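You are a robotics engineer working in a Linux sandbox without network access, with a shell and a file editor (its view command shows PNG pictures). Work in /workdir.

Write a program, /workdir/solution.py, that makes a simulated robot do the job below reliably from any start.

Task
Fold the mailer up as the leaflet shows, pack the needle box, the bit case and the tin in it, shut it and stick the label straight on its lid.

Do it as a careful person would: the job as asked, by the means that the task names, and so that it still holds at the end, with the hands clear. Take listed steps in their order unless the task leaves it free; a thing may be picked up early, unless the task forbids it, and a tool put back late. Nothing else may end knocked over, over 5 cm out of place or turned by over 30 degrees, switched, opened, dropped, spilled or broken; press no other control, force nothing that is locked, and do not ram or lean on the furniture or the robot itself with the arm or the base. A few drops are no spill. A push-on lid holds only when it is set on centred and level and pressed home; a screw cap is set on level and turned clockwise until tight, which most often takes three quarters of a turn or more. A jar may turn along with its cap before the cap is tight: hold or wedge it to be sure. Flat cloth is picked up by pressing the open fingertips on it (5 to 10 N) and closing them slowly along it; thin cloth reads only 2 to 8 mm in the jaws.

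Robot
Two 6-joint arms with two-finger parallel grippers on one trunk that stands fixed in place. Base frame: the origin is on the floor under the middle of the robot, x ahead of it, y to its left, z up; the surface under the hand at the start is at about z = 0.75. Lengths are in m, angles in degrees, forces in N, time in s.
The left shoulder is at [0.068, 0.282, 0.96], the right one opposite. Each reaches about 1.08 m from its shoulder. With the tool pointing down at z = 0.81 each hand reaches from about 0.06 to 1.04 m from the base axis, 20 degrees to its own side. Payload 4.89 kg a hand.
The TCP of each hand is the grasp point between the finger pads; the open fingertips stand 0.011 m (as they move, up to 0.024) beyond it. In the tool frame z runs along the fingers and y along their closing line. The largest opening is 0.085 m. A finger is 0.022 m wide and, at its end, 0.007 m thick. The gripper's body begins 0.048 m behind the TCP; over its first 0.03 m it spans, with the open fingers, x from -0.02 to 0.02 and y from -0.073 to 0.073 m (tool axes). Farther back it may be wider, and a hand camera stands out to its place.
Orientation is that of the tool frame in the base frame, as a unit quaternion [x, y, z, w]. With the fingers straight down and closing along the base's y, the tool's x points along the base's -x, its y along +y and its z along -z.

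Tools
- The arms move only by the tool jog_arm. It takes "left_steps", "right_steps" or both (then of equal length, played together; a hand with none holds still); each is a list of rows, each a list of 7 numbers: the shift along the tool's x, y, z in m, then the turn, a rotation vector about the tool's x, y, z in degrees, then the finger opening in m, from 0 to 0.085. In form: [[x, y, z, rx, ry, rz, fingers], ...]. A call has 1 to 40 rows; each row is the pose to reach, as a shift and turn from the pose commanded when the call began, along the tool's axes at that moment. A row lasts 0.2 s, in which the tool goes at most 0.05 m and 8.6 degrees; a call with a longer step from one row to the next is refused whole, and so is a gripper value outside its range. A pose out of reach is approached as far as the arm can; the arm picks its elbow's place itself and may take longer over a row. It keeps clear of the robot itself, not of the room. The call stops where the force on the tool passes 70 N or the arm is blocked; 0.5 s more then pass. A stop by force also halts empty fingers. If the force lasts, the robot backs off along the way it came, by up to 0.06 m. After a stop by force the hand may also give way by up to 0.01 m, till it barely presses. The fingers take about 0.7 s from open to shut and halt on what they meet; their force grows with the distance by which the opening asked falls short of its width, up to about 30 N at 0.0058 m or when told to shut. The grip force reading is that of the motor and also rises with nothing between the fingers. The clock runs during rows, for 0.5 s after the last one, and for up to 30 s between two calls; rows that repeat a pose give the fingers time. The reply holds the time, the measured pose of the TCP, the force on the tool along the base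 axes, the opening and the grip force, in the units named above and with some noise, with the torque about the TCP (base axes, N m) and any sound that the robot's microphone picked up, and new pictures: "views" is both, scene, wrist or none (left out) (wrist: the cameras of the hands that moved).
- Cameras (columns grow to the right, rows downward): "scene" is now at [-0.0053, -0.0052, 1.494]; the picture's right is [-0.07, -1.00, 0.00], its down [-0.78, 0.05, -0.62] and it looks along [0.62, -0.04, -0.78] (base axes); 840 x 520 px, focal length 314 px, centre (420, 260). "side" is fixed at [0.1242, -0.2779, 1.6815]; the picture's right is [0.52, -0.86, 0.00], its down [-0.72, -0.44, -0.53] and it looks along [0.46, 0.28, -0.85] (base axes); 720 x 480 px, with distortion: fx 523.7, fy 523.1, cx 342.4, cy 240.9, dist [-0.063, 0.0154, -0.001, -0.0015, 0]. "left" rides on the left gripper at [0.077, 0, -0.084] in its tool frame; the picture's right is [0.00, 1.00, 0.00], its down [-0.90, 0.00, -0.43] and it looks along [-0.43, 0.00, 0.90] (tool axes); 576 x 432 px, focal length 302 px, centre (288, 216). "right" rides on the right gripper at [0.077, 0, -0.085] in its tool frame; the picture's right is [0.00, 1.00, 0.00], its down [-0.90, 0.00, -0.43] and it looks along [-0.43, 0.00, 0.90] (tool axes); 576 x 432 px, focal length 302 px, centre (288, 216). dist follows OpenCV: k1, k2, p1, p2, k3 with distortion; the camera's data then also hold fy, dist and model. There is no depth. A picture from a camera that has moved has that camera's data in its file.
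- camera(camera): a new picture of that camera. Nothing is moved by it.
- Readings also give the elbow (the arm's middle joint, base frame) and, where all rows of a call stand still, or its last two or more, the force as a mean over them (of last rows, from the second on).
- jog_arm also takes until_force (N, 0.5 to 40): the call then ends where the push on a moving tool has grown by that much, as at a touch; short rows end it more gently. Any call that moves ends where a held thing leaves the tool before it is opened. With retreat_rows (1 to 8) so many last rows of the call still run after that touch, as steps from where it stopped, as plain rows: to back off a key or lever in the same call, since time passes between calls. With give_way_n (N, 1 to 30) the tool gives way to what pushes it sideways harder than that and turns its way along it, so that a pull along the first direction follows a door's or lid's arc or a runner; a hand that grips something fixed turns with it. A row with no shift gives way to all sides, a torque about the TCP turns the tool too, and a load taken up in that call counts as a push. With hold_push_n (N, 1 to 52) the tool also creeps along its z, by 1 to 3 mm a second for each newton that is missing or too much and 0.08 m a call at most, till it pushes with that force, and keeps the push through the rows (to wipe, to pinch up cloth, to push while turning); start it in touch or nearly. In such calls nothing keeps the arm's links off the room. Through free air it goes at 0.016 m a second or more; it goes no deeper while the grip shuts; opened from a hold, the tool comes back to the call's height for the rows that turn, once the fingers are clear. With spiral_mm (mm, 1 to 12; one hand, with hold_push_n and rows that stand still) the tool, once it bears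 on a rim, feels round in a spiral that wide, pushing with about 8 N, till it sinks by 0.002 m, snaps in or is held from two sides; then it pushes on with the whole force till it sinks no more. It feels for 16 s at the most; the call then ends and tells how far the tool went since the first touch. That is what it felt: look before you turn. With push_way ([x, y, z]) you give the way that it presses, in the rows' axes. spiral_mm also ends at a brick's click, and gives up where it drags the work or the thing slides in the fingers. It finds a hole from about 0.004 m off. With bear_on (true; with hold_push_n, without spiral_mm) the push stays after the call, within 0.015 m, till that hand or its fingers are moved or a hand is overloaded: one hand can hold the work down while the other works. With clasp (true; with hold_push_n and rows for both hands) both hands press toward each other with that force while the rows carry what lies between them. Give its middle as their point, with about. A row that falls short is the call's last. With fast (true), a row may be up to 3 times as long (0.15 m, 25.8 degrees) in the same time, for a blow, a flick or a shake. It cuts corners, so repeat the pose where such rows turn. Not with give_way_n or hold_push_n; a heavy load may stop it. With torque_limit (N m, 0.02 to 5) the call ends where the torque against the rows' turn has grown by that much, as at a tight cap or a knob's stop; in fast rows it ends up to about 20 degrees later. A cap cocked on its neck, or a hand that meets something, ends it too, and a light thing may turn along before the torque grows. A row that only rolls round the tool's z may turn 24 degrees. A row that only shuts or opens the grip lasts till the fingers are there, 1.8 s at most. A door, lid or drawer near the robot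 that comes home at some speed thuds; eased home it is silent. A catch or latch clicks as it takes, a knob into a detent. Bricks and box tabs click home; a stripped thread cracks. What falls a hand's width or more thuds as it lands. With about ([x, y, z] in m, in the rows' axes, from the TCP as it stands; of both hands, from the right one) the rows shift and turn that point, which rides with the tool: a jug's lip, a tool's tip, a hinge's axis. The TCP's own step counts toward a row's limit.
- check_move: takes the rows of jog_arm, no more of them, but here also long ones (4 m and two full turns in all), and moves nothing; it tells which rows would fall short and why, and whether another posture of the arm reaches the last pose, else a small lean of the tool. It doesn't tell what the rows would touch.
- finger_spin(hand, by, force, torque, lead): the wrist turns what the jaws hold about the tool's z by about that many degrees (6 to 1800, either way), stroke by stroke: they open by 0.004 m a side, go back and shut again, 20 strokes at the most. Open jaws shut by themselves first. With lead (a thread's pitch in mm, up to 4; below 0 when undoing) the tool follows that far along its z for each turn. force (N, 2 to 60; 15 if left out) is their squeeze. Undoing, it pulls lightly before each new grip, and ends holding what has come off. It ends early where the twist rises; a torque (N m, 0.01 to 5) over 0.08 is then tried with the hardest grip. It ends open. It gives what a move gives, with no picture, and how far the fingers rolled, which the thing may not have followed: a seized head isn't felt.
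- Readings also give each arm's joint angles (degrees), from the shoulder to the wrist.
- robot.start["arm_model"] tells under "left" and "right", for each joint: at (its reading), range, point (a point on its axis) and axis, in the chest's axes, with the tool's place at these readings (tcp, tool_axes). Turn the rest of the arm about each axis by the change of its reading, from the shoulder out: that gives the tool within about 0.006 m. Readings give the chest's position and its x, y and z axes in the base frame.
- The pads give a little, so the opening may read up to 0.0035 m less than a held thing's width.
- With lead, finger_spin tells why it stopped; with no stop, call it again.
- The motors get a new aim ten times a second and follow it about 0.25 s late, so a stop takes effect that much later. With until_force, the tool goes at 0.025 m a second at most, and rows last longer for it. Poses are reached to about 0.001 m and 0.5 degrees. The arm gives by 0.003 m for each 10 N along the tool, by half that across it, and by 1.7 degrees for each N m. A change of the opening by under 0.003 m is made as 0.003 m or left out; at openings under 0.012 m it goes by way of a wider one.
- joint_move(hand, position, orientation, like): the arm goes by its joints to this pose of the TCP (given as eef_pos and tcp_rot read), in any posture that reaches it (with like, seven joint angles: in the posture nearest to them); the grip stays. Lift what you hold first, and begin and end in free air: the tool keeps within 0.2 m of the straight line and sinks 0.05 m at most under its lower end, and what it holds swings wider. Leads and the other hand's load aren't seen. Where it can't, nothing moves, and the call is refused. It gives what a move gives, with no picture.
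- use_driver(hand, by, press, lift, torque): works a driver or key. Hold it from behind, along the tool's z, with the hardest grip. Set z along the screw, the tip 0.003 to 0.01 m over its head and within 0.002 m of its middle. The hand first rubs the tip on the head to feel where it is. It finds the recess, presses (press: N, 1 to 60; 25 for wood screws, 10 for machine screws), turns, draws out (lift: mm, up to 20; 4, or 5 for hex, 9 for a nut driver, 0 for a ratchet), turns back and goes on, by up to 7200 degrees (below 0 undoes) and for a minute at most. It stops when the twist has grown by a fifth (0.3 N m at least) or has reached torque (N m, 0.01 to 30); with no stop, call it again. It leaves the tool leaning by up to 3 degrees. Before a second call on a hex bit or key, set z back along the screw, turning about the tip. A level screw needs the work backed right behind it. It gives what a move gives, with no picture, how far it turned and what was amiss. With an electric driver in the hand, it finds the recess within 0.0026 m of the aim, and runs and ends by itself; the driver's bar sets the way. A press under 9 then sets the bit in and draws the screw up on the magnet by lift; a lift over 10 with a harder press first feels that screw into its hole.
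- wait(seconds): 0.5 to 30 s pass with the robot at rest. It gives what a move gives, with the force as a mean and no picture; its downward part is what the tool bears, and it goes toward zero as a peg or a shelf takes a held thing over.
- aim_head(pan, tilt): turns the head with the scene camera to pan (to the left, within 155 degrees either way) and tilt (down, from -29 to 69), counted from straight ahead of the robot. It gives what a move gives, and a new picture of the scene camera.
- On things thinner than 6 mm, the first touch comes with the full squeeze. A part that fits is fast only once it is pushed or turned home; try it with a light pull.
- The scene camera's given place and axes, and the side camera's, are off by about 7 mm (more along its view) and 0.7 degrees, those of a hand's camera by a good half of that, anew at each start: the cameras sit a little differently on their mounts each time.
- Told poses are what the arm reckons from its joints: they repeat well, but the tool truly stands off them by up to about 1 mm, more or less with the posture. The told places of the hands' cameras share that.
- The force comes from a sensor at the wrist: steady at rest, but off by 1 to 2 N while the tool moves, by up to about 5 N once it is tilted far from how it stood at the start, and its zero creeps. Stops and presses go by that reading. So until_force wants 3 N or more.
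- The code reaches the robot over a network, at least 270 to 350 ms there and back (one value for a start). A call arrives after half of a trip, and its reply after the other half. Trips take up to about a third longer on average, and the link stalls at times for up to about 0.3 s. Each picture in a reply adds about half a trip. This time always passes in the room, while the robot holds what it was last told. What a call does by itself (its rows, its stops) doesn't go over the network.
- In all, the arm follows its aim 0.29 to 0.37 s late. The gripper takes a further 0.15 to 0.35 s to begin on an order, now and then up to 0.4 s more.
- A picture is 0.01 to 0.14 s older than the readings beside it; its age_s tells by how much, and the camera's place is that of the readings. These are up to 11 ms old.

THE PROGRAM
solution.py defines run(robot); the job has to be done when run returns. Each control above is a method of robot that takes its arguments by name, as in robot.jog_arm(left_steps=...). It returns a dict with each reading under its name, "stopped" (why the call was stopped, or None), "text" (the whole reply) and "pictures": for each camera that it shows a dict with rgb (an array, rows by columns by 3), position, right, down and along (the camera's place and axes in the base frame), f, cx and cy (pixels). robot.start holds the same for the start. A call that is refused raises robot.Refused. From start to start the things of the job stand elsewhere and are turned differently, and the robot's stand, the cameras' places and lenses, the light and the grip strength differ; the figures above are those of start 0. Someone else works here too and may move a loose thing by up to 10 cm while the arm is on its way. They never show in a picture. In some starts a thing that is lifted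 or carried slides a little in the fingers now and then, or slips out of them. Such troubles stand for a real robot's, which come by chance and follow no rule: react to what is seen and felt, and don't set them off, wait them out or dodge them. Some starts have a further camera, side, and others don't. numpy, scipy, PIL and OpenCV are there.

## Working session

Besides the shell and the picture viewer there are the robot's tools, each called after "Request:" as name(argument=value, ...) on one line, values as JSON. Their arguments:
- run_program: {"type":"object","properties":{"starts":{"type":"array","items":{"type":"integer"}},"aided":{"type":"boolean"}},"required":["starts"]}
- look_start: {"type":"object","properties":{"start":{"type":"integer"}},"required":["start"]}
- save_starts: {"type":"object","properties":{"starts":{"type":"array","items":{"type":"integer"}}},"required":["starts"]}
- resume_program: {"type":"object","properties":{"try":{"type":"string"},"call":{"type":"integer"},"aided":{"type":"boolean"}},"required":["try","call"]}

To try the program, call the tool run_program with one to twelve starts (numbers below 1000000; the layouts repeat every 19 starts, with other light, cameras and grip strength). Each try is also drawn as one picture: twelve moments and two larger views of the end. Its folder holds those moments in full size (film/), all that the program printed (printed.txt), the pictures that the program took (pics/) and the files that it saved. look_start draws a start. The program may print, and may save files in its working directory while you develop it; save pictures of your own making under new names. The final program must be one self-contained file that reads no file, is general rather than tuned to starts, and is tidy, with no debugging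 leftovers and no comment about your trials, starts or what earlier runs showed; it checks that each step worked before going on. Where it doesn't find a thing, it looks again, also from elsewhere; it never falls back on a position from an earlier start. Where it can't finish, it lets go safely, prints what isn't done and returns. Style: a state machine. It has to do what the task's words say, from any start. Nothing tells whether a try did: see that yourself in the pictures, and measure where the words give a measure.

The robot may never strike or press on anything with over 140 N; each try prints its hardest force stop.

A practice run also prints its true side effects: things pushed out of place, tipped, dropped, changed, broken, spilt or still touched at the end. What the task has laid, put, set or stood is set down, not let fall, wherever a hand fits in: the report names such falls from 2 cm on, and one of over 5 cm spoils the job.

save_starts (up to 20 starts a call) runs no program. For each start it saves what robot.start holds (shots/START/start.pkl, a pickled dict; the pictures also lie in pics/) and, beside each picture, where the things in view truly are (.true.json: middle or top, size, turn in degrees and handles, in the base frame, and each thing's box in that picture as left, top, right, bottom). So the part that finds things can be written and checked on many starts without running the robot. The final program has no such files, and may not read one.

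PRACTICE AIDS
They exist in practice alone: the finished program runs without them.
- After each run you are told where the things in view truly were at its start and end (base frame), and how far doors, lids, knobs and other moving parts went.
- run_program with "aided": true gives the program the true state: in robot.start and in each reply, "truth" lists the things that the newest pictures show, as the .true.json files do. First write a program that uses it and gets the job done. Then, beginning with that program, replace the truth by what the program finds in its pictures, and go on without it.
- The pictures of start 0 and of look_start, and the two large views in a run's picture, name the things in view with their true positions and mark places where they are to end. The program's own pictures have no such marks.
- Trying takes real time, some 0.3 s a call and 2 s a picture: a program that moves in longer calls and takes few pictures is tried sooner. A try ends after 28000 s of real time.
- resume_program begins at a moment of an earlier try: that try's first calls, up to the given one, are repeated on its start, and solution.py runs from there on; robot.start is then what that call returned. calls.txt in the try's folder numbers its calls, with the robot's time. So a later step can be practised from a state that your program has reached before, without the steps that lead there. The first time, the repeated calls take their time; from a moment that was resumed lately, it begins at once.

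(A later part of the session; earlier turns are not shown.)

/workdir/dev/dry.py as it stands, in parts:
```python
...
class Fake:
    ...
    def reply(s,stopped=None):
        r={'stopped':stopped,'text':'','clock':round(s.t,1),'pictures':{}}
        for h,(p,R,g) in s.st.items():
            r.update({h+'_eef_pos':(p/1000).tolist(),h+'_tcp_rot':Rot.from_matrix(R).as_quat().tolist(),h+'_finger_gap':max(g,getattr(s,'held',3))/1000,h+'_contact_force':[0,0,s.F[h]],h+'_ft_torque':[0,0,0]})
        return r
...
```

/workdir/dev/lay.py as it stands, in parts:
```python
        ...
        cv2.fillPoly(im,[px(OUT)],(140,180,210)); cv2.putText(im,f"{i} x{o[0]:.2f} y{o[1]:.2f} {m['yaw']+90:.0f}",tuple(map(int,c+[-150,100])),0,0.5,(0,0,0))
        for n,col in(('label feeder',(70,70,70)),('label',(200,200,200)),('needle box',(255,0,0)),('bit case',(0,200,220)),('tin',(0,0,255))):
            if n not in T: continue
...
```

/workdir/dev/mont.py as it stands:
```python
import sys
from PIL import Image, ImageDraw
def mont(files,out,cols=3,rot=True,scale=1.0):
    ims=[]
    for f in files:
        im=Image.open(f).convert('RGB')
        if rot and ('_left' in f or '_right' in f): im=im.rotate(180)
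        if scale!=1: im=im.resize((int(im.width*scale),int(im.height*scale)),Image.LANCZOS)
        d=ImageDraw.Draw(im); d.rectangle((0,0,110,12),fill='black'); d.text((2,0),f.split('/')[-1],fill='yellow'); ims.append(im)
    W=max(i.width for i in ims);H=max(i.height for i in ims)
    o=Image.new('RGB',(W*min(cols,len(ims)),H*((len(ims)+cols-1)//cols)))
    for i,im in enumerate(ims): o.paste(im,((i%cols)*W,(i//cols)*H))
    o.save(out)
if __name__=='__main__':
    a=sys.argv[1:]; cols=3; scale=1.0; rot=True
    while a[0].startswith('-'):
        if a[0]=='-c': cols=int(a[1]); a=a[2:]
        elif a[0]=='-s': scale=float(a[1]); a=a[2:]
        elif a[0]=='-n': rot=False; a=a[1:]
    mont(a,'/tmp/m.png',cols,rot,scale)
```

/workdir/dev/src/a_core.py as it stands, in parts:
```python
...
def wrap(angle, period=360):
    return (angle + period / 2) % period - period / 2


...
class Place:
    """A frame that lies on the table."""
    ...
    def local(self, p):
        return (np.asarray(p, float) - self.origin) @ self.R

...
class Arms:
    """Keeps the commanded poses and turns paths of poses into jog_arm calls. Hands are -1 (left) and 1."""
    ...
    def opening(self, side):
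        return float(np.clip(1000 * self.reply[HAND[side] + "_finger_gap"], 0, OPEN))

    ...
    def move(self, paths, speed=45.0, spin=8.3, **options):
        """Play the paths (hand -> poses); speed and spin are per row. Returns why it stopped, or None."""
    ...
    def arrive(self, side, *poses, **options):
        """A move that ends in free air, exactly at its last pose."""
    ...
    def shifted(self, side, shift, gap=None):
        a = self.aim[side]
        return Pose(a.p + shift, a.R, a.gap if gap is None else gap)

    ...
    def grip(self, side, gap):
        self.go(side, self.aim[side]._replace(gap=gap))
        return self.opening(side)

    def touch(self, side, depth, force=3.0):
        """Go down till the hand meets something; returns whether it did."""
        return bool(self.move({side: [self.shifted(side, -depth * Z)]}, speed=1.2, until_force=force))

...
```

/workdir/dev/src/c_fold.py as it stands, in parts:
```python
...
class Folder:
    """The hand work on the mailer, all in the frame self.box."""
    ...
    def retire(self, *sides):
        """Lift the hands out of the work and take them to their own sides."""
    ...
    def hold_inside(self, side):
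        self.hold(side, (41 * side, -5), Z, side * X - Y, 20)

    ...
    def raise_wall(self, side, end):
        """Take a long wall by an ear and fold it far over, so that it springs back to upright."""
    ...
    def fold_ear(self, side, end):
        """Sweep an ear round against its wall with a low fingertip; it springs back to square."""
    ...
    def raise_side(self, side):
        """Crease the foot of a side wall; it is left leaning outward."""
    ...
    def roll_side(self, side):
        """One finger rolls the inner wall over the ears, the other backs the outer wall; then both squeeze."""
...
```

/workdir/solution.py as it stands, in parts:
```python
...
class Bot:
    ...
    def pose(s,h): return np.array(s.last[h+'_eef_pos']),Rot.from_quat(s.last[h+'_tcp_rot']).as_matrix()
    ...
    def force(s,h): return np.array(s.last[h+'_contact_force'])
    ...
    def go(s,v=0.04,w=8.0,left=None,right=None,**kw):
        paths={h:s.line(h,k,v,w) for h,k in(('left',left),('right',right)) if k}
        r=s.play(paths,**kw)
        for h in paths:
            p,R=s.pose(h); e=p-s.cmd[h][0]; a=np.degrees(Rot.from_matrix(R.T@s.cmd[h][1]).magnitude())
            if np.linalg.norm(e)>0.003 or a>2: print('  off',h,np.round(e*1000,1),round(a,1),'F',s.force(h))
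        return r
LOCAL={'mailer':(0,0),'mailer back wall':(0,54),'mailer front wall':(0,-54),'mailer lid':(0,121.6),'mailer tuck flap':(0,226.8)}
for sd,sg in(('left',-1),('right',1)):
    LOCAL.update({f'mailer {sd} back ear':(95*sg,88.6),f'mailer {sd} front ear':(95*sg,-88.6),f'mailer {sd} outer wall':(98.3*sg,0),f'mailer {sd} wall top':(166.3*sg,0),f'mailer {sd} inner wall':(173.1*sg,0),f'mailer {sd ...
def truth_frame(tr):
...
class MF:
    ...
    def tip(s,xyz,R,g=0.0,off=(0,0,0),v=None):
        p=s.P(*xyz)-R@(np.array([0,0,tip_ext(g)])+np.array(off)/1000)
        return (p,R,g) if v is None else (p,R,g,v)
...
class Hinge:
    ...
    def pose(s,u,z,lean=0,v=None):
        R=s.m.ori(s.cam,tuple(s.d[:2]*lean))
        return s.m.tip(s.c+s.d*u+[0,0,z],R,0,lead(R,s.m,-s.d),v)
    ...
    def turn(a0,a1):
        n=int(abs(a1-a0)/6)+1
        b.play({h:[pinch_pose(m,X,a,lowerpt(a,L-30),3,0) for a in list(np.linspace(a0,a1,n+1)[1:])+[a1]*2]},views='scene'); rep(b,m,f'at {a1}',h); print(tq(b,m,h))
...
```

```bash
cd /workdir; cat > dev/src/z_dev.py <<'EOF'

# ---- dev harness
import builtins
def print(*a):
    with open('log.txt','a') as f: builtins.print(*a,file=f)
LOCAL={'mailer':(0,0),'mailer back wall':(0,54),'mailer front wall':(0,-54),'mailer lid':(0,121.6),'mailer tuck flap':(0,226.8)}
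for sd,sg in(('left',-1),('right',1)):
    LOCAL.update({f'mailer {sd} back ear':(95*sg,88.6),f'mailer {sd} front ear':(95*sg,-88.6),f'mailer {sd} outer wall':(98.3*sg,0),f'mailer {sd} wall top':(166.3*sg,0),f'mailer {sd} inner wall':(173.1*sg,0),f'mailer {sd} lid wing':(87*sg,172.8)})
def short(n): return ''.join(w[0] for w in n.split()[1:]).upper()
class Dev:
    def __init__(s,robot,arms): s.r=robot; s.a=arms; s.cams=[c for c in('scene','side') if c in robot.start['pictures']] or ['scene']; s.T={}; s.prev={}
    def look(s,cams=None):
        T={}
        for c in cams or s.cams:
            T.update({t['name']:t for t in s.r.camera(camera=c).get('truth',[])})
        s.T=T; return T
    def frame(s,flat=True):
        T=s.look(['scene','left','right']); A=[];B=[]
        for n,t in T.items():
            if n in LOCAL and (flat or n=='mailer' or 'outer' in n or n.endswith(('back wall','front wall'))):
                A.append(LOCAL[n]); B.append(np.array(t.get('pivot',t['centre'])[:2])*1000)
        A=np.array(A,float);B=np.array(B); a=A-A.mean(0); b=B-B.mean(0)
        th=np.degrees(np.arctan2((a[:,0]*b[:,1]-a[:,1]*b[:,0]).sum(),(a*b).sum())) if len(A)>2 else T['mailer']['yaw']
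        o=B.mean(0)-turn(Z,th)[:2,:2]@A.mean(0); print('frame',o.round(1),round(th,2),len(A)); return Place(o[0],o[1],th)
    def note(s,box,text,side,look=True):
        a=s.a; T=s.look() if look else {t['name']:t for t in a.reply.get('truth',[])}; o=[]
        for n,t in T.items():
            if 'now' in t and abs(t['now']-s.prev.get(n,0))>1.5: o.append(f"{short(n)}={t['now']:.0f}"); s.prev[n]=t['now']
            elif n=='mailer':
                d=box.local(np.array(t['centre'])*1000)[:2]; y=wrap(t['yaw']-box.yaw)
                if np.abs(d).max()>1.4 or abs(y)>.9 or t['tilt']: o.append(f"M{d.round().astype(int).tolist()}y{y:.0f}t{t['tilt']}")
        snd=[l for l in a.reply['text'].split('\n') if 'sound' in l.lower() or 'click' in l.lower()]
        print(f"[{a.reply['clock']:.0f}] {text} {HAND[side][0]}{box.local(a.tip(side)).round().astype(int).tolist()} F{(a.force(side)@box.R).round().astype(int).tolist()} g{a.opening(side):.0f}".replace(', ',','),*o,*snd)
ITEMS={'needle box':(78,44,18),'bit case':(72,36,17),'tin':(51,51,17)}
def dev_prepare(robot,A,F,D,x=None,y=130):
    T={t['name']:t for t in robot.start['truth']}; F.box=B=D.frame(); x=x or float(np.clip(B.origin[0]-20,470,660))
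    W=Place(0,0,0)
    for i,n in enumerate(sorted(ITEMS,key=lambda n:-T[n]['centre'][1])):
        t=T[n]; c=np.array(t['centre'])*1000; yaw=wrap(t['yaw'],180) if n!='tin' else 0; cam=-vec(cos(yaw),sin(yaw),0); w=ITEMS[n][1]
        A.arrive(-1,W.pose((c[0],c[1],90),Z,cam,w+24),W.pose((c[0],c[1],4),Z,cam,w+24,w)); A.grip(-1,0)
        d=(x-40+110*i,y+470)
        A.go(-1,A.shifted(-1,25*Z),W.pose((*d,29),Z,-X,0,w),W.pose((*d,4.5),Z,-X,0,w)); A.grip(-1,w+20); A.go(-1,A.shifted(-1,90*Z))
    F.box=B=D.frame()
    A.arrive(-1,B.pose((0,0,100),Z,-Y,70),B.pose((0,0,6),Z,-Y,70)); A.touch(-1,8,6)
    z=B.local(A.tip(-1))[2]; mid=Place((B.origin[0]+x)/2,(B.origin[1]+y)/2,B.yaw)
    A.go(-1,*[p.pose((0,0,z-1),Z,-Y,70) for p in(mid,Place(x,y,-90))],speed=20,spin=4); D.note(Place(x,y,-90),'dragged',-1)
    A.move({-1:[A.shifted(-1,30*Z)]}); F.box=Place(x,y,-90); F.retire(-1,1); F.box=D.frame()
EOF
cat > dev/build.sh <<'EOF'
#!/bin/bash
# dev/build.sh experiment.py : parts + harness + experiment
cd /workdir; cat dev/src/[a-y]_*.py dev/src/z_dev.py "$@" > solution.py; python3 -c "import ast;ast.parse(open('solution.py').read())"; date
EOF
chmod +x dev/build.sh; cat > dev/e4.py <<'EOF'
def run(robot):
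    A=Arms(robot); F=Folder(A); D=Dev(robot,A); F.note=lambda t,s:D.note(F.box,t,s)
    try:
        dev_prepare(robot,A,F,D)
        F.raise_wall(1,-1); F.box=D.frame(False); F.raise_wall(-1,1); F.box=D.frame(False)
        for s in(-1,1):
            F.hold_inside(-s)
            for e in(-1,1): F.fold_ear(s,e)
            if s<0: F.retire(-1,1); F.box=D.frame(False)
        for s in(1,-1):
            if s<0: F.hold_inside(-s)
            F.raise_side(s); F.roll_side(s); F.retire(-1,1); F.box=D.frame(False)
    except Trouble as e: print('TROUBLE',e)
EOF
dev/build.sh dev/e4.py
```

```text
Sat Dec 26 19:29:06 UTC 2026
```

Request:
run_program(starts=[4,15], aided=true)

```text
start 4: the program ran to its end; ended at 30 s after 15 calls; force stops 0; side effects: sk bits is still touched; picture: runs/011_start4/film.png
truly, at the start (base frame, m): mailer middle [0.556, -0.055, 0.752], turned -92.0 degrees; needle box middle [0.53, 0.261, 0.759], turned 130.0 degrees; mailer inside top [0.56, -0.055, 0.753], turned -92.0 degrees; bit case middle [0.663, 0.202, 0.758], turned 38.0 degrees; tin middle [0.766, 0.273, 0.758], turned 42.0 degrees; label middle [0.564, -0.394, 0.826], turned -69.0 degrees; mailer left inner wall middle [0.564, 0.151, 0.752], turned to -0.0 degrees (shut 90.0, open 0.0); mailer left wall top middle [0.562, 0.115, 0.752], turned to -0.0 degrees (shut 90.0, open 0.0); mailer left outer wall middle [0.561, 0.077, 0.752], turned to 0.0 degrees (shut 90.0, open 0.0); label feeder middle [0.621, -0.372, 0.787], turned -69.0 degrees; mailer left back ear middle [0.647, 0.06, 0.752], turned to -0.0 degrees (shut 90.0, open 0.0); mailer right back ear middle [0.638, -0.177, 0.752], turned to -0.0 degrees (shut 90.0, open 0.0); mailer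 right wall top middle [0.549, -0.225, 0.752], turned to -0.0 degrees (shut 90.0, open 0.0); mailer right inner wall middle [0.548, -0.261, 0.752], turned to -0.0 degrees (shut 90.0, open 0.0); mailer right outer wall middle [0.551, -0.187, 0.752], turned to 0.0 degrees (shut 90.0, open 0.0); mailer left front ear middle [0.474, 0.067, 0.752], turned to 0.0 degrees (shut 90.0, open 0.0)
truly, at the end (base frame, m): mailer middle [0.556, -0.055, 0.752], turned -92.0 degrees; needle box middle [0.605, 0.6, 0.759], turned -180.0 degrees; mailer inside top [0.56, -0.055, 0.753], turned -92.0 degrees; bit case middle [0.658, 0.188, 0.758], turned 42.0 degrees; tin middle [0.495, 0.6, 0.758], turned 41.0 degrees; label middle [0.564, -0.394, 0.826], turned -69.0 degrees; mailer left inner wall middle [0.564, 0.151, 0.752], turned to -0.0 degrees (shut 90.0, open 0.0); mailer left wall top middle [0.562, 0.115, 0.752], turned to -0.0 degrees (shut 90.0, open 0.0); mailer left back ear middle [0.647, 0.06, 0.752], turned to -0.0 degrees (shut 90.0, open 0.0); mailer left outer wall middle [0.561, 0.077, 0.752], turned to 0.0 degrees (shut 90.0, open 0.0); mailer left lid wing middle [0.734, 0.05, 0.751], turned to 0.0 degrees (shut 90.0, open 0.0); mailer left front ear middle [0.474, 0.067, 0.752], turned to 0.0 degrees (shut 90.0, open 0.0); mailer back wall middle [0.644, -0.058, 0.752], turned to 0.0 degrees (shut 90.0, open 0.0); mailer lid middle [0.73, -0.062, 0.751], turned to 0.0 degrees (shut 90.0, open 0.0); mailer tuck flap middle [0.813, -0.065, 0.751], turned to 0.0 degrees (shut 90.0, open 0.0); mailer front wall middle [0.468, -0.052, 0.752], turned to -0.0 degrees (shut 90.0, open 0.0)
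truly, parts that move: mailer left inner wall turns from 90 (shut) to 0 (open) degrees: -0 at the start, -0 to -0 on the way, -0 at the end; mailer left wall top turns from 90 (shut) to 0 (open) degrees: -0 at the start, -0 to -0 on the way, -0 at the end; mailer left outer wall turns from 90 (shut) to 0 (open) degrees: 0 at the start, 0 to 0 on the way, 0 at the end; mailer left back ear turns from 90 (shut) to 0 (open) degrees: -0 at the start, -0 to -0 on the way, -0 at the end; mailer right back ear turns from 90 (shut) to 0 (open) degrees: -0 at the start, -0 to -0 on the way, -0 at the end; mailer right wall top turns from 90 (shut) to 0 (open) degrees: -0 at the start, -0 to -0 on the way, -0 at the end; mailer right inner wall turns from 90 (shut) to 0 (open) degrees: -0 at the start, -0 to -0 on the way, -0 at the end; mailer right outer wall turns from 90 (shut) to 0 (open) degrees: 0 at the start, 0 to 0 on the way, 0 at the end

start 15: the program ran to its end; ended at 348 s after 212 calls; force stops 1, the hardest at 70 N; side effects: sk box is still touched; picture: runs/011_start15/film.png
truly, at the start (base frame, m): mailer middle [0.632, -0.062, 0.752], turned -87.0 degrees; needle box middle [0.61, 0.32, 0.759], turned -118.0 degrees; mailer inside top [0.636, -0.061, 0.753], turned -87.0 degrees; bit case middle [0.772, 0.245, 0.758], turned 95.0 degrees; tin middle [0.741, 0.143, 0.758], turned 146.0 degrees; label middle [0.805, -0.351, 0.826], turned -92.0 degrees; mailer right inner wall middle [0.645, -0.268, 0.752], turned to -0.0 degrees (shut 90.0, open 0.0); mailer right wall top middle [0.643, -0.231, 0.752], turned to -0.0 degrees (shut 90.0, open 0.0); mailer right outer wall middle [0.641, -0.194, 0.752], turned to 0.0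 degrees (shut 90.0, open 0.0); mailer right front ear middle [0.553, -0.185, 0.752], turned to 0.0 degrees (shut 90.0, open 0.0); mailer right back ear middle [0.726, -0.175, 0.752], turned to -0.0 degrees (shut 90.0, open 0.0); mailer left inner wall middle [0.62, 0.145, 0.752], turned to -0.0 degrees (shut 90.0, open 0.0); mailer front wall middle [0.545, -0.067, 0.752], turned to -0.0 degrees (shut 90.0, open 0.0); mailer left wall top middle [0.622, 0.108, 0.752], turned to -0.0 degrees (shut 90.0, open 0.0); mailer right lid wing middle [0.813, -0.163, 0.751], turned to 0.0 degrees (shut 90.0, open 0.0); mailer back wall middle [0.72, -0.056, 0.752], turned to 0.0 degrees (shut 90.0, open 0.0)
truly, at the end (base frame, m): mailer middle [0.633, -0.031, 0.751], turned -93.0 degrees; needle box middle [0.571, 0.6, 0.759], turned -180.0 degrees; mailer inside top [0.637, -0.032, 0.753], turned -93.0 degrees; bit case middle [0.683, 0.601, 0.758], turned 180.0 degrees; label middle [0.805, -0.351, 0.826], turned -92.0 degrees; mailer right inner wall middle [0.621, -0.234, 0.766], turned to 23.6 degrees (shut 90.0, open 0.0); mailer front wall middle [0.572, -0.028, 0.784], turned to 77.8 degrees (shut 90.0, open 0.0); mailer left front ear middle [0.601, 0.064, 0.788], turned to 93.1 degrees (shut 90.0, open 0.0); mailer left back ear middle [0.675, 0.061, 0.788], turned to 91.0 degrees (shut 90.0, open 0.0); mailer back wall middle [0.693, -0.035, 0.785], turned to 79.7 degrees (shut 90.0, open 0.0); mailer right wall top middle [0.623, -0.201, 0.752], turned to 1.2 degrees (shut 90.0, open 0.0); mailer left outer wall middle [0.641, 0.101, 0.752], turned to 0.2 degrees (shut 90.0, open 0.0); mailer right outer wall middle [0.625, -0.164, 0.752], turned to 0.2 degrees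 (shut 90.0, open 0.0); mailer lid middle [0.709, -0.036, 0.87], turned to -0.4 degrees (shut 90.0, open 0.0); mailer right front ear middle [0.59, -0.123, 0.788], turned to 92.5 degrees (shut 90.0, open 0.0); mailer right back ear middle [0.664, -0.127, 0.788], turned to 92.2 degrees (shut 90.0, open 0.0)
truly, parts that move: mailer right inner wall turns from 90 (shut) to 0 (open) degrees: -0 at the start, -0 to 50.8 on the way, 23.6 at the end; mailer right wall top turns from 90 (shut) to 0 (open) degrees: -0 at the start, -0.5 to 10.7 on the way, 1.2 at the end; mailer right outer wall turns from 90 (shut) to 0 (open) degrees: 0 at the start, -0.1 to 2.1 on the way, 0.2 at the end; mailer right front ear turns from 90 (shut) to 0 (open) degrees: 0 at the start, -33.2 to 159 on the way, 92.5 at the end; mailer right back ear turns from 90 (shut) to 0 (open) degrees: -0 at the start, -27 to 158.6 on the way, 92.2 at the end; mailer left inner wall turns from 90 (shut) to 0 (open) degrees: -0 at the start, -0 to 0.3 on the way, 0.3 at the end; mailer front wall turns from 90 (shut) to 0 (open) degrees: -0 at the start, -0 to 147.4 on the way, 77.8 at the end; mailer left wall top turns from 90 (shut) to 0 (open) degrees: -0 at the start, -0 to 0.4 on the way, 0.2 at the end
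```

```bash
cd /workdir; cut -c1-200 runs/011_start4/log.txt; echo; cut -c1-150 runs/011_start15/log.txt
```

```text
frame [555.7 -55.1] -92.17 10
TROUBLE the left hand does not get to its place

frame [632.4 -61.7] -86.46 11
frame [632.4 -61.7] -86.44 10
[50] dragged l[-1,0,2] F[-1,0,2] g70 M[168, 15]y1t0
frame [627. -38.] -88.7 11
[73] pried r[126,-81,41] F[9,-4,11] g0 RFE=58
[76] let go r[158,-81,29] F[0,0,0] g0 RFE=28
[85] seized r[108,-79,14] F[0,0,6] g3 RFE=45
[94] wall 30 r[109,-71,24] F[-1,0,3] g3 M[-1, -1]y1t1 RFE=35 FW=28
[99] wall 90 r[113,-54,28] F[1,2,1] g3 M[-1, -1]y1t1 RFE=-1 FW=88
[102] wall 130 r[112,-41,25] F[1,0,1] g3 M[0, 1]y-0t1 RFE=-16 FW=128
[105] wall 151 r[111,-35,25] F[1,-1,7] g5 M[-1, 4]y-0t1 RFE=-31 FW=145 LFE=-17
[115] waited r[110,-35,24] F[-1,2,3] g3 M[-1, 4]y-0t2 RFE=-33 ROW=2 RBE=2 FW=147 LFE=-26
[127] wall done r[270,-110,189] F[-1,1,0] g30 M[2, 5]y-3t0 RFE=-0 LFE=-12 ROW=0 FW=88
frame [632.  -39.9] -91.79 4
[146] pried l[-126,81,41] F[-8,-1,8] g0 LBE=58
[148] let go l[-158,81,30] F[0,0,0] g0 LBE=27
[160] seized l[-108,79,14] F[0,0,0] g3 LBE=45
[169] wall 30 l[-110,71,25] F[-1,1,0] g3 M[1, 1]y1t1 LBE=36 BW=28
[174] wall 90 l[-114,53,28] F[-1,1,-1] g3 M[0, -1]y1t1 LBE=-0 BW=88
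[177] wall 130 l[-113,40,25] F[0,0,-1] g3 M[0, -2]y-0t1 LBE=-16 BW=129
[180] wall 151 l[-111,36,26] F[0,3,6] g5 M[0, -5]y-0t1 LBE=-31 BW=145 RBE=-18
[190] waited l[-110,35,24] F[1,1,2] g3 M[0, -6]y-1t2 LBE=-33 LOW=2 BW=147 RBE=-27
[202] wall done l[-271,-110,190] F[0,0,0] g30 M[-2, -6]y-2t0
frame [626. -38.] -94.09 3
[217] ear 45 l[-128,-39,19] F[-1,-2,-2] g0 LFE=40 FW=91 BW=86 LBE=-0 RBE=-12
[221] ear 100 l[-95,-18,19] F[-1,0,-2] g0 LFE=96
[224] ear 140 l[-76,-23,19] F[-2,1,-1] g0 LFE=134 FW=86
[227] ear 168 l[-64,-35,19] F[-2,1,-1] g0 LFE=160 FW=77
[235] ear done l[-167,-29,104] F[-1,0,-2] g0 LFE=93
[243] ear 45 l[-128,38,19] F[-1,1,-2] g0 LBE=45 BW=88
[246] ear 100 l[-95,18,20] F[-2,0,-2] g0 LBE=96
[249] ear 140 l[-75,23,20] F[-2,0,-2] g0 LBE=132 BW=84
[252] ear 168 l[-63,34,19] F[-2,-1,-1] g0 M[0, 2]y0t0 LBE=157 BW=78
[262] ear done l[-167,29,105] F[0,0,-2] g0 M[0, 2]y0t0 LBE=91
frame [627.7 -38. ] -93.79 3
[283] ear 45 r[129,-40,20] F[1,-1,1] g0 RFE=42 FW=87
[287] ear 100 r[95,-19,20] F[1,1,1] g0 RFE=95
[290] ear 140 r[76,-24,20] F[2,2,0] g0 RFE=132 FW=84
[292] ear 168 r[63,-35,20] F[1,3,0] g0 RFE=159 FW=78
[301] ear done r[167,-30,104] F[1,1,1] g0 RFE=93
[309] ear 45 r[125,38,16] F[1,2,1] g0 M[0, 2]y1t0 RBE=48 BW=92
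[312] ear 100 r[91,17,16] F[2,0,2] g0 M[0, 2]y1t0 RBE=102
[315] ear 140 r[71,22,16] F[2,0,2] g0 M[0, 2]y1t0 RBE=135 BW=85
[318] ear 168 r[59,34,15] F[2,-2,2] g0 M[0, 2]y1t0 RBE=158 BW=80
[327] ear done r[161,27,102] F[0,0,0] g0 M[0, 2]y1t0 RBE=92
[340] pried r[210,0,58] F[5,-3,5] g0 M[0, 2]y-0t0 RIW=51 RWT=10
[342] let go r[255,-1,48] F[0,1,0] g0 M[0, 2]y-0t0 RIW=23 RWT=-0
TROUBLE stopped in row 12 (left hand): the force on the tool passed its limit at 70 N (the readings are from after the stop); the commanded pose is no
```

```bash
cd /workdir; awk '$2>322' runs/011_start15/calls.txt | tr '\n' ';'; echo; tail -6 runs/011_start4/calls.txt | tr '\n' ';'; ls runs/011_start4/film runs/011_start15/film | tr '\n' ' '; python3 dev/mont.py -n -c 2 runs/011_start4/film/1[01]* runs/011_start15/film/0[6]* runs/011_start15/film/11*
```

```text
197 322.7 s wait;198 325.2 s jog_arm;199 326.8 s jog_arm;200 327.1 s camera;201 327.5 s camera;202 330.6 s jog_arm;203 331.9 s jog_arm;204 333.8 s jog_arm;205 339.8 s jog_arm;206 340.1 s camera;207 340.6 s camera;208 342.1 s jog_arm;209 342.4 s camera;210 342.8 s camera;211 345.1 s jog_arm;212 348.3 s jog_arm;
10 18.1 s jog_arm;11 21.1 s jog_arm;12 22.9 s jog_arm;13 24.3 s jog_arm;14 27.5 s jog_arm;15 29.4 s jog_arm;runs/011_start15/film: 00_0s.png 01_38s.png 02_77s.png 03_115s.png 04_149s.png 05_202s.png 06_224s.png 07_250s.png 08_283s.png 09_302s.png 10_318s.png 11_348s.png  runs/011_start4/film: 00_0s.png 01_0s.png 02_0s.png 03_7s.png 04_13s.png 05_13s.png 06_18s.png 07_18s.png 08_24s.png 09_29s.png 10_29s.png 11_30s.png 
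```

View /tmp/m.png

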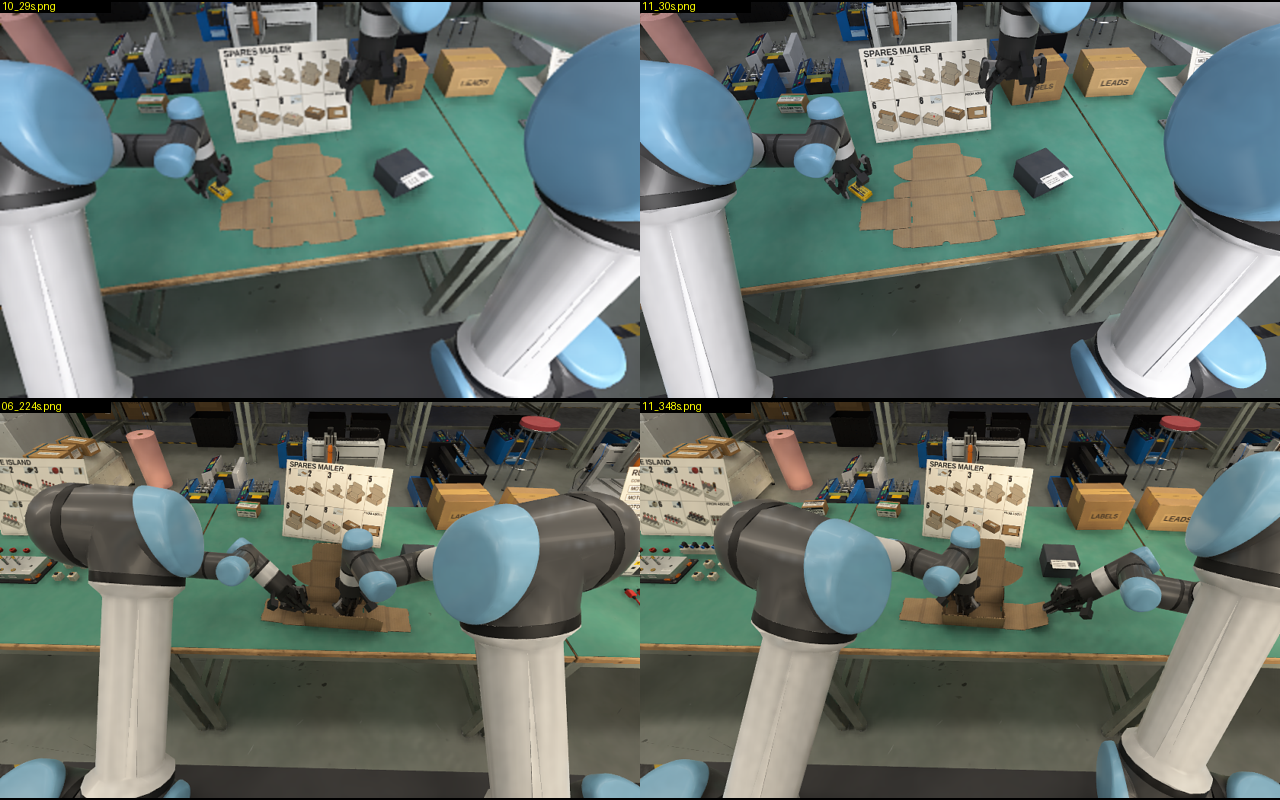

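```bash
cd /workdir && ls && ls dev dev/src runs
```

```text
dev
pics
runs
shots
solution.py
start0
dev:
build.sh
d1.py
dry.py
e1.py
e2.py
e3.py
e4.py
grid.py
kin.py
lay.py
lib0.py
lib1.py
mk.sh
mont.py
out.sh
src
vis.py

dev/src:
a_core.py
c_fold.py
z_dev.py

runs:
002_start4
003_start4
004_start4
005_start10
005_start12
005_start15
005_start16
005_start4
005_start5
006_start12
006_start15
006_start16
006_start4
007_start12
007_start15
007_start4
008_start16
008_start4
009_start12
009_start15
009_start4
010_start15
010_start16
010_start4
010_start5
011_start15
011_start4
```

```bash
cd /workdir && cat dev/src/a_core.py
```

```text
"""Fold a roll-end mailer, pack three things in it, shut it and label it.

Lengths are in mm and angles in degrees, except where a robot call wants metres.
The mailer's frame has its origin under the middle of the base panel, x along the
long side to the right, y toward the lid and z up.
"""
from collections import namedtuple

import cv2
import numpy as np
from scipy import ndimage, optimize
from scipy.spatial.transform import Rotation

X, Y, Z = np.eye(3)
HAND = {-1: "left", 1: "right"}
TABLE = 750.0
CARD = 3.0
PAD = 8.0
OPEN = 85.0

Pose = namedtuple("Pose", "p R gap")


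class Trouble(Exception):
    """A step did not work out."""


# ---------------------------------------------------------------- geometry

def vec(*v):
    return np.array(v, float)


def unit(v):
    return np.asarray(v, float) / np.linalg.norm(v)


def sin(a):
    return np.sin(np.radians(a))


def cos(a):
    return np.cos(np.radians(a))


def turn(axis, angle):
    return Rotation.from_rotvec(unit(axis) * np.radians(angle)).as_matrix()


def angle_between(Ra, Rb):
    return np.degrees(Rotation.from_matrix(Ra.T @ Rb).magnitude())


def wrap(angle, period=360):
    return (angle + period / 2) % period - period / 2


def steps(start, end, size):
    """Even steps from start (left out) to end."""
    return np.linspace(start, end, int(np.ceil(abs(end - start) / size)) + 1)[1:]


def tool_axes(up, cam):
    """Tool frame whose wrist lies toward up and whose camera lies toward cam."""
    z = -unit(up)
    x = unit(cam - z * (cam @ z))
    return np.column_stack([x, np.cross(z, x), z])


def tip_length(gap):
    """How far the fingertips stand beyond the TCP at this opening."""
    return np.sqrt(57.5 ** 2 - (gap / 2 - 5.7) ** 2) - 33.0


class Place:
    """A frame that lies on the table."""

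    def __init__(self, x, y, yaw, z=TABLE):
        self.origin, self.yaw, self.R = vec(x, y, z), yaw, turn(Z, yaw)

    def world(self, p):
        return np.asarray(p, float) @ self.R.T + self.origin

    def local(self, p):
        return (np.asarray(p, float) - self.origin) @ self.R

    def pose(self, tip, up, cam, gap=0.0, width=None):
        """Hand pose with the middle of the fingertips at tip; width is what the jaws really span."""
        R = self.R @ tool_axes(np.asarray(up, float), np.asarray(cam, float))
        return Pose(self.world(tip) - R[:, 2] * tip_length(gap if width is None else width), R, gap)


class Panel:
    """A panel's middle plane: o on its hinge, u outward from it, e along it, n the way it folds."""

    def __init__(self, o, u, e, n):
        self.o, self.u, self.e, self.n = o, u, e, n

    def folded(self, a):
        return Panel(self.o, cos(a) * self.u + sin(a) * self.n, self.e, cos(a) * self.n - sin(a) * self.u)

    def beyond(self, r):
        return Panel(self.o + r * self.u, self.u, self.e, self.n)

    def beside(self, t):
        return Panel(self.o + t * self.e, np.sign(t) * self.e, self.u, self.n)

    def at(self, r, t=0.0, h=0.0):
        return self.o + r * self.u + t * self.e + h * self.n


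EAR, INNER, WING, FLAP, LID, WALL = 49.0, 66.4, 58.5, 62.5, 105.4, 68.5


def long_wall(end, a):
    """The back (end = 1) or front (end = -1) wall."""
    return Panel(vec(0, 54 * end, CARD / 2), end * Y, X, Z).folded(a)


def ear(side, end, wall, a):
    return long_wall(end, wall).beside(95 * side).folded(a)


def outer_wall(side, a):
    return Panel(vec(98.3 * side, 0, CARD / 2), side * X, Y, Z).folded(a)


def inner_wall(side, outer, roll):
    return outer_wall(side, outer).beyond(68.1).folded(roll / 2).beyond(6.7).folded(roll / 2)


def lid(a, wall=90):
    return long_wall(1, wall).beyond(67.6).folded(a)


def wing(side, a, lid_angle=0):
    return lid(lid_angle).beside(87.5 * side).folded(a)


def flap(a, lid_angle=0):
    return lid(lid_angle).beyond(LID).folded(a)


# ---------------------------------------------------------------- arms

def wrist_of(side, p, R):
    """Arm's stretch (shoulder to wrist), the wrist's bend and its roll for a tool pose."""
    z = R[:, 2]
    d = p - 242 * z - vec(60, -420 * side, 960)
    azimuth = np.degrees(np.arctan2(d[1], d[0]) - side * np.arcsin(min(1, 134 / np.hypot(d[0], d[1]))))
    normal = vec(-sin(azimuth), cos(azimuth), 0)
    axis = unit(np.cross(z, normal))
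    stretch = np.linalg.norm(d - 100 * axis - 134 * side * normal)
    bend = np.degrees(np.arccos(np.clip(side * z @ normal, -1, 1)))
    roll = np.degrees(np.arctan2(np.cross(R[:, 0], axis) @ z, -axis @ R[:, 0]))
    return stretch, bend, roll


class Arms:
    """Keeps the commanded poses and turns paths of poses into jog_arm calls. Hands are -1 (left) and 1."""

    def __init__(self, robot):
        self.robot, self.reply = robot, robot.start
        self.aim = {side: self.measured(side) for side in HAND}
        self.bearing = set()

    def measured(self, side):
        name = HAND[side]
        return Pose(1000 * np.array(self.reply[name + "_eef_pos"]),
                    Rotation.from_quat(self.reply[name + "_tcp_rot"]).as_matrix(), self.opening(side))

    def opening(self, side):
        return float(np.clip(1000 * self.reply[HAND[side] + "_finger_gap"], 0, OPEN))

    def force(self, side):
        return np.array(self.reply[HAND[side] + "_contact_force"])

    def tip(self, side):
        pose = self.measured(side)
        return pose.p + pose.R[:, 2] * tip_length(pose.gap)

    def resync(self, side):
        self.aim[side] = self.measured(side)._replace(gap=self.aim[side].gap)

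    def rows(self, side, poses, speed, spin):
        """Fill in the rows between the poses; the wrist rolls within its range, not by the short way."""
        out, a = [], self.aim[side]
        for b in poses:
            swing = np.cross(a.R[:, 2], b.R[:, 2])
            tilt = np.degrees(np.arctan2(np.linalg.norm(swing), a.R[:, 2] @ b.R[:, 2]))
            swing = swing if tilt > 1e-6 else X
            rest = (turn(swing, tilt) @ a.R).T @ b.R
            roll = np.degrees(np.arctan2(rest[1, 0], rest[0, 0]))
            wanted = wrist_of(side, b.p, b.R)[2] - wrist_of(side, a.p, a.R)[2]
            if abs(roll) > 20:
                roll += 360 * round((wanted - roll) / 360)
            n = int(max(1, np.ceil(np.linalg.norm(b.p - a.p) / speed), np.ceil(np.hypot(tilt, roll) / spin)))
            for t in np.arange(1, n + 1) / n:
                out.append(Pose(a.p + t * (b.p - a.p), turn(swing, t * tilt) @ a.R @ turn(Z, t * roll), b.gap))
            a = b
        return out

    def move(self, paths, speed=45.0, spin=8.3, **options):
        """Play the paths (hand -> poses); speed and spin are per row. Returns why it stopped, or None."""
        rows = {side: self.rows(side, poses, speed, spin) for side, poses in paths.items()}
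        count = max(map(len, rows.values()))
        views = options.pop("views", "none")
        for first in range(0, count, 40):
            last = min(first + 40, count)
            chunk = {side: [r[min(i, len(r) - 1)] for i in range(first, last)] for side, r in rows.items()}
            for side, poses in chunk.items():
                a = self.aim[side]
                options[HAND[side] + "_steps"] = [
                    [*(a.R.T @ (b.p - a.p) / 1000).tolist(),
                     *np.degrees(Rotation.from_matrix(a.R.T @ b.R).as_rotvec()).tolist(), float(b.gap) / 1000]
                    for b in poses]
            self.reply = self.robot.jog_arm(views=views if last == count else "none", **options)
            for side, poses in chunk.items():
                self.aim[side] = poses[-1]
                if self.reply["stopped"] or self.lag(side) > 20:
                    self.resync(side)
            if self.reply["stopped"]:
                break
        return self.reply["stopped"]

    def lag(self, side):
        pose, aim = self.measured(side), self.aim[side]
        return max(np.linalg.norm(pose.p - aim.p), 2 * angle_between(pose.R, aim.R))

    def go(self, side, *poses, **options):
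        """A move of one hand that has to run to its end."""
        self.both({side: poses}, **options)

    def both(self, paths, **options):
        stopped = self.move(paths, **options)
        if stopped:
            raise Trouble(stopped)

    def arrive(self, side, *poses, **options):
        """A move that ends in free air, exactly at its last pose."""
        self.go(side, *poses, **options)
        if self.lag(side) > 1.5:
            self.resync(side)
        if np.linalg.norm(self.aim[side].p - poses[-1].p) > 1e-6:
            self.go(side, poses[-1], **options)
            if self.lag(side) > 4 or np.linalg.norm(self.aim[side].p - poses[-1].p) > 1e-6:
                raise Trouble(f"the {HAND[side]} hand does not get to its place")

    def shifted(self, side, shift, gap=None):
        a = self.aim[side]
        return Pose(a.p + shift, a.R, a.gap if gap is None else gap)

    def backed(self, side, distance, gap=None):
        return self.shifted(side, -distance * self.aim[side].R[:, 2], gap)

    def grip(self, side, gap):
        self.go(side, self.aim[side]._replace(gap=gap))
        return self.opening(side)

    def touch(self, side, depth, force=3.0):
        """Go down till the hand meets something; returns whether it did."""
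        return bool(self.move({side: [self.shifted(side, -depth * Z)]}, speed=1.2, until_force=force))

    def bear(self, side, force):
        """Press down and keep pressing."""
        down = self.aim[side].R.T @ -Z
        self.bearing.add(side)
        self.go(side, *[self.aim[side]] * 6, hold_push_n=force, bear_on=True, push_way=down.tolist())
        self.resync(side)
        if self.force(side)[2] < force / 2:
            raise Trouble("the holding hand finds nothing to press on")

    def unbear(self, side):
        if side in self.bearing:
            self.bearing.remove(side)
            self.resync(side)
            for _ in range(3):
                if not self.move({side: [self.shifted(side, 28 * Z)]}):
                    break
            self.resync(side)

    def wait(self, seconds):
        self.reply = self.robot.wait(seconds=seconds)
```

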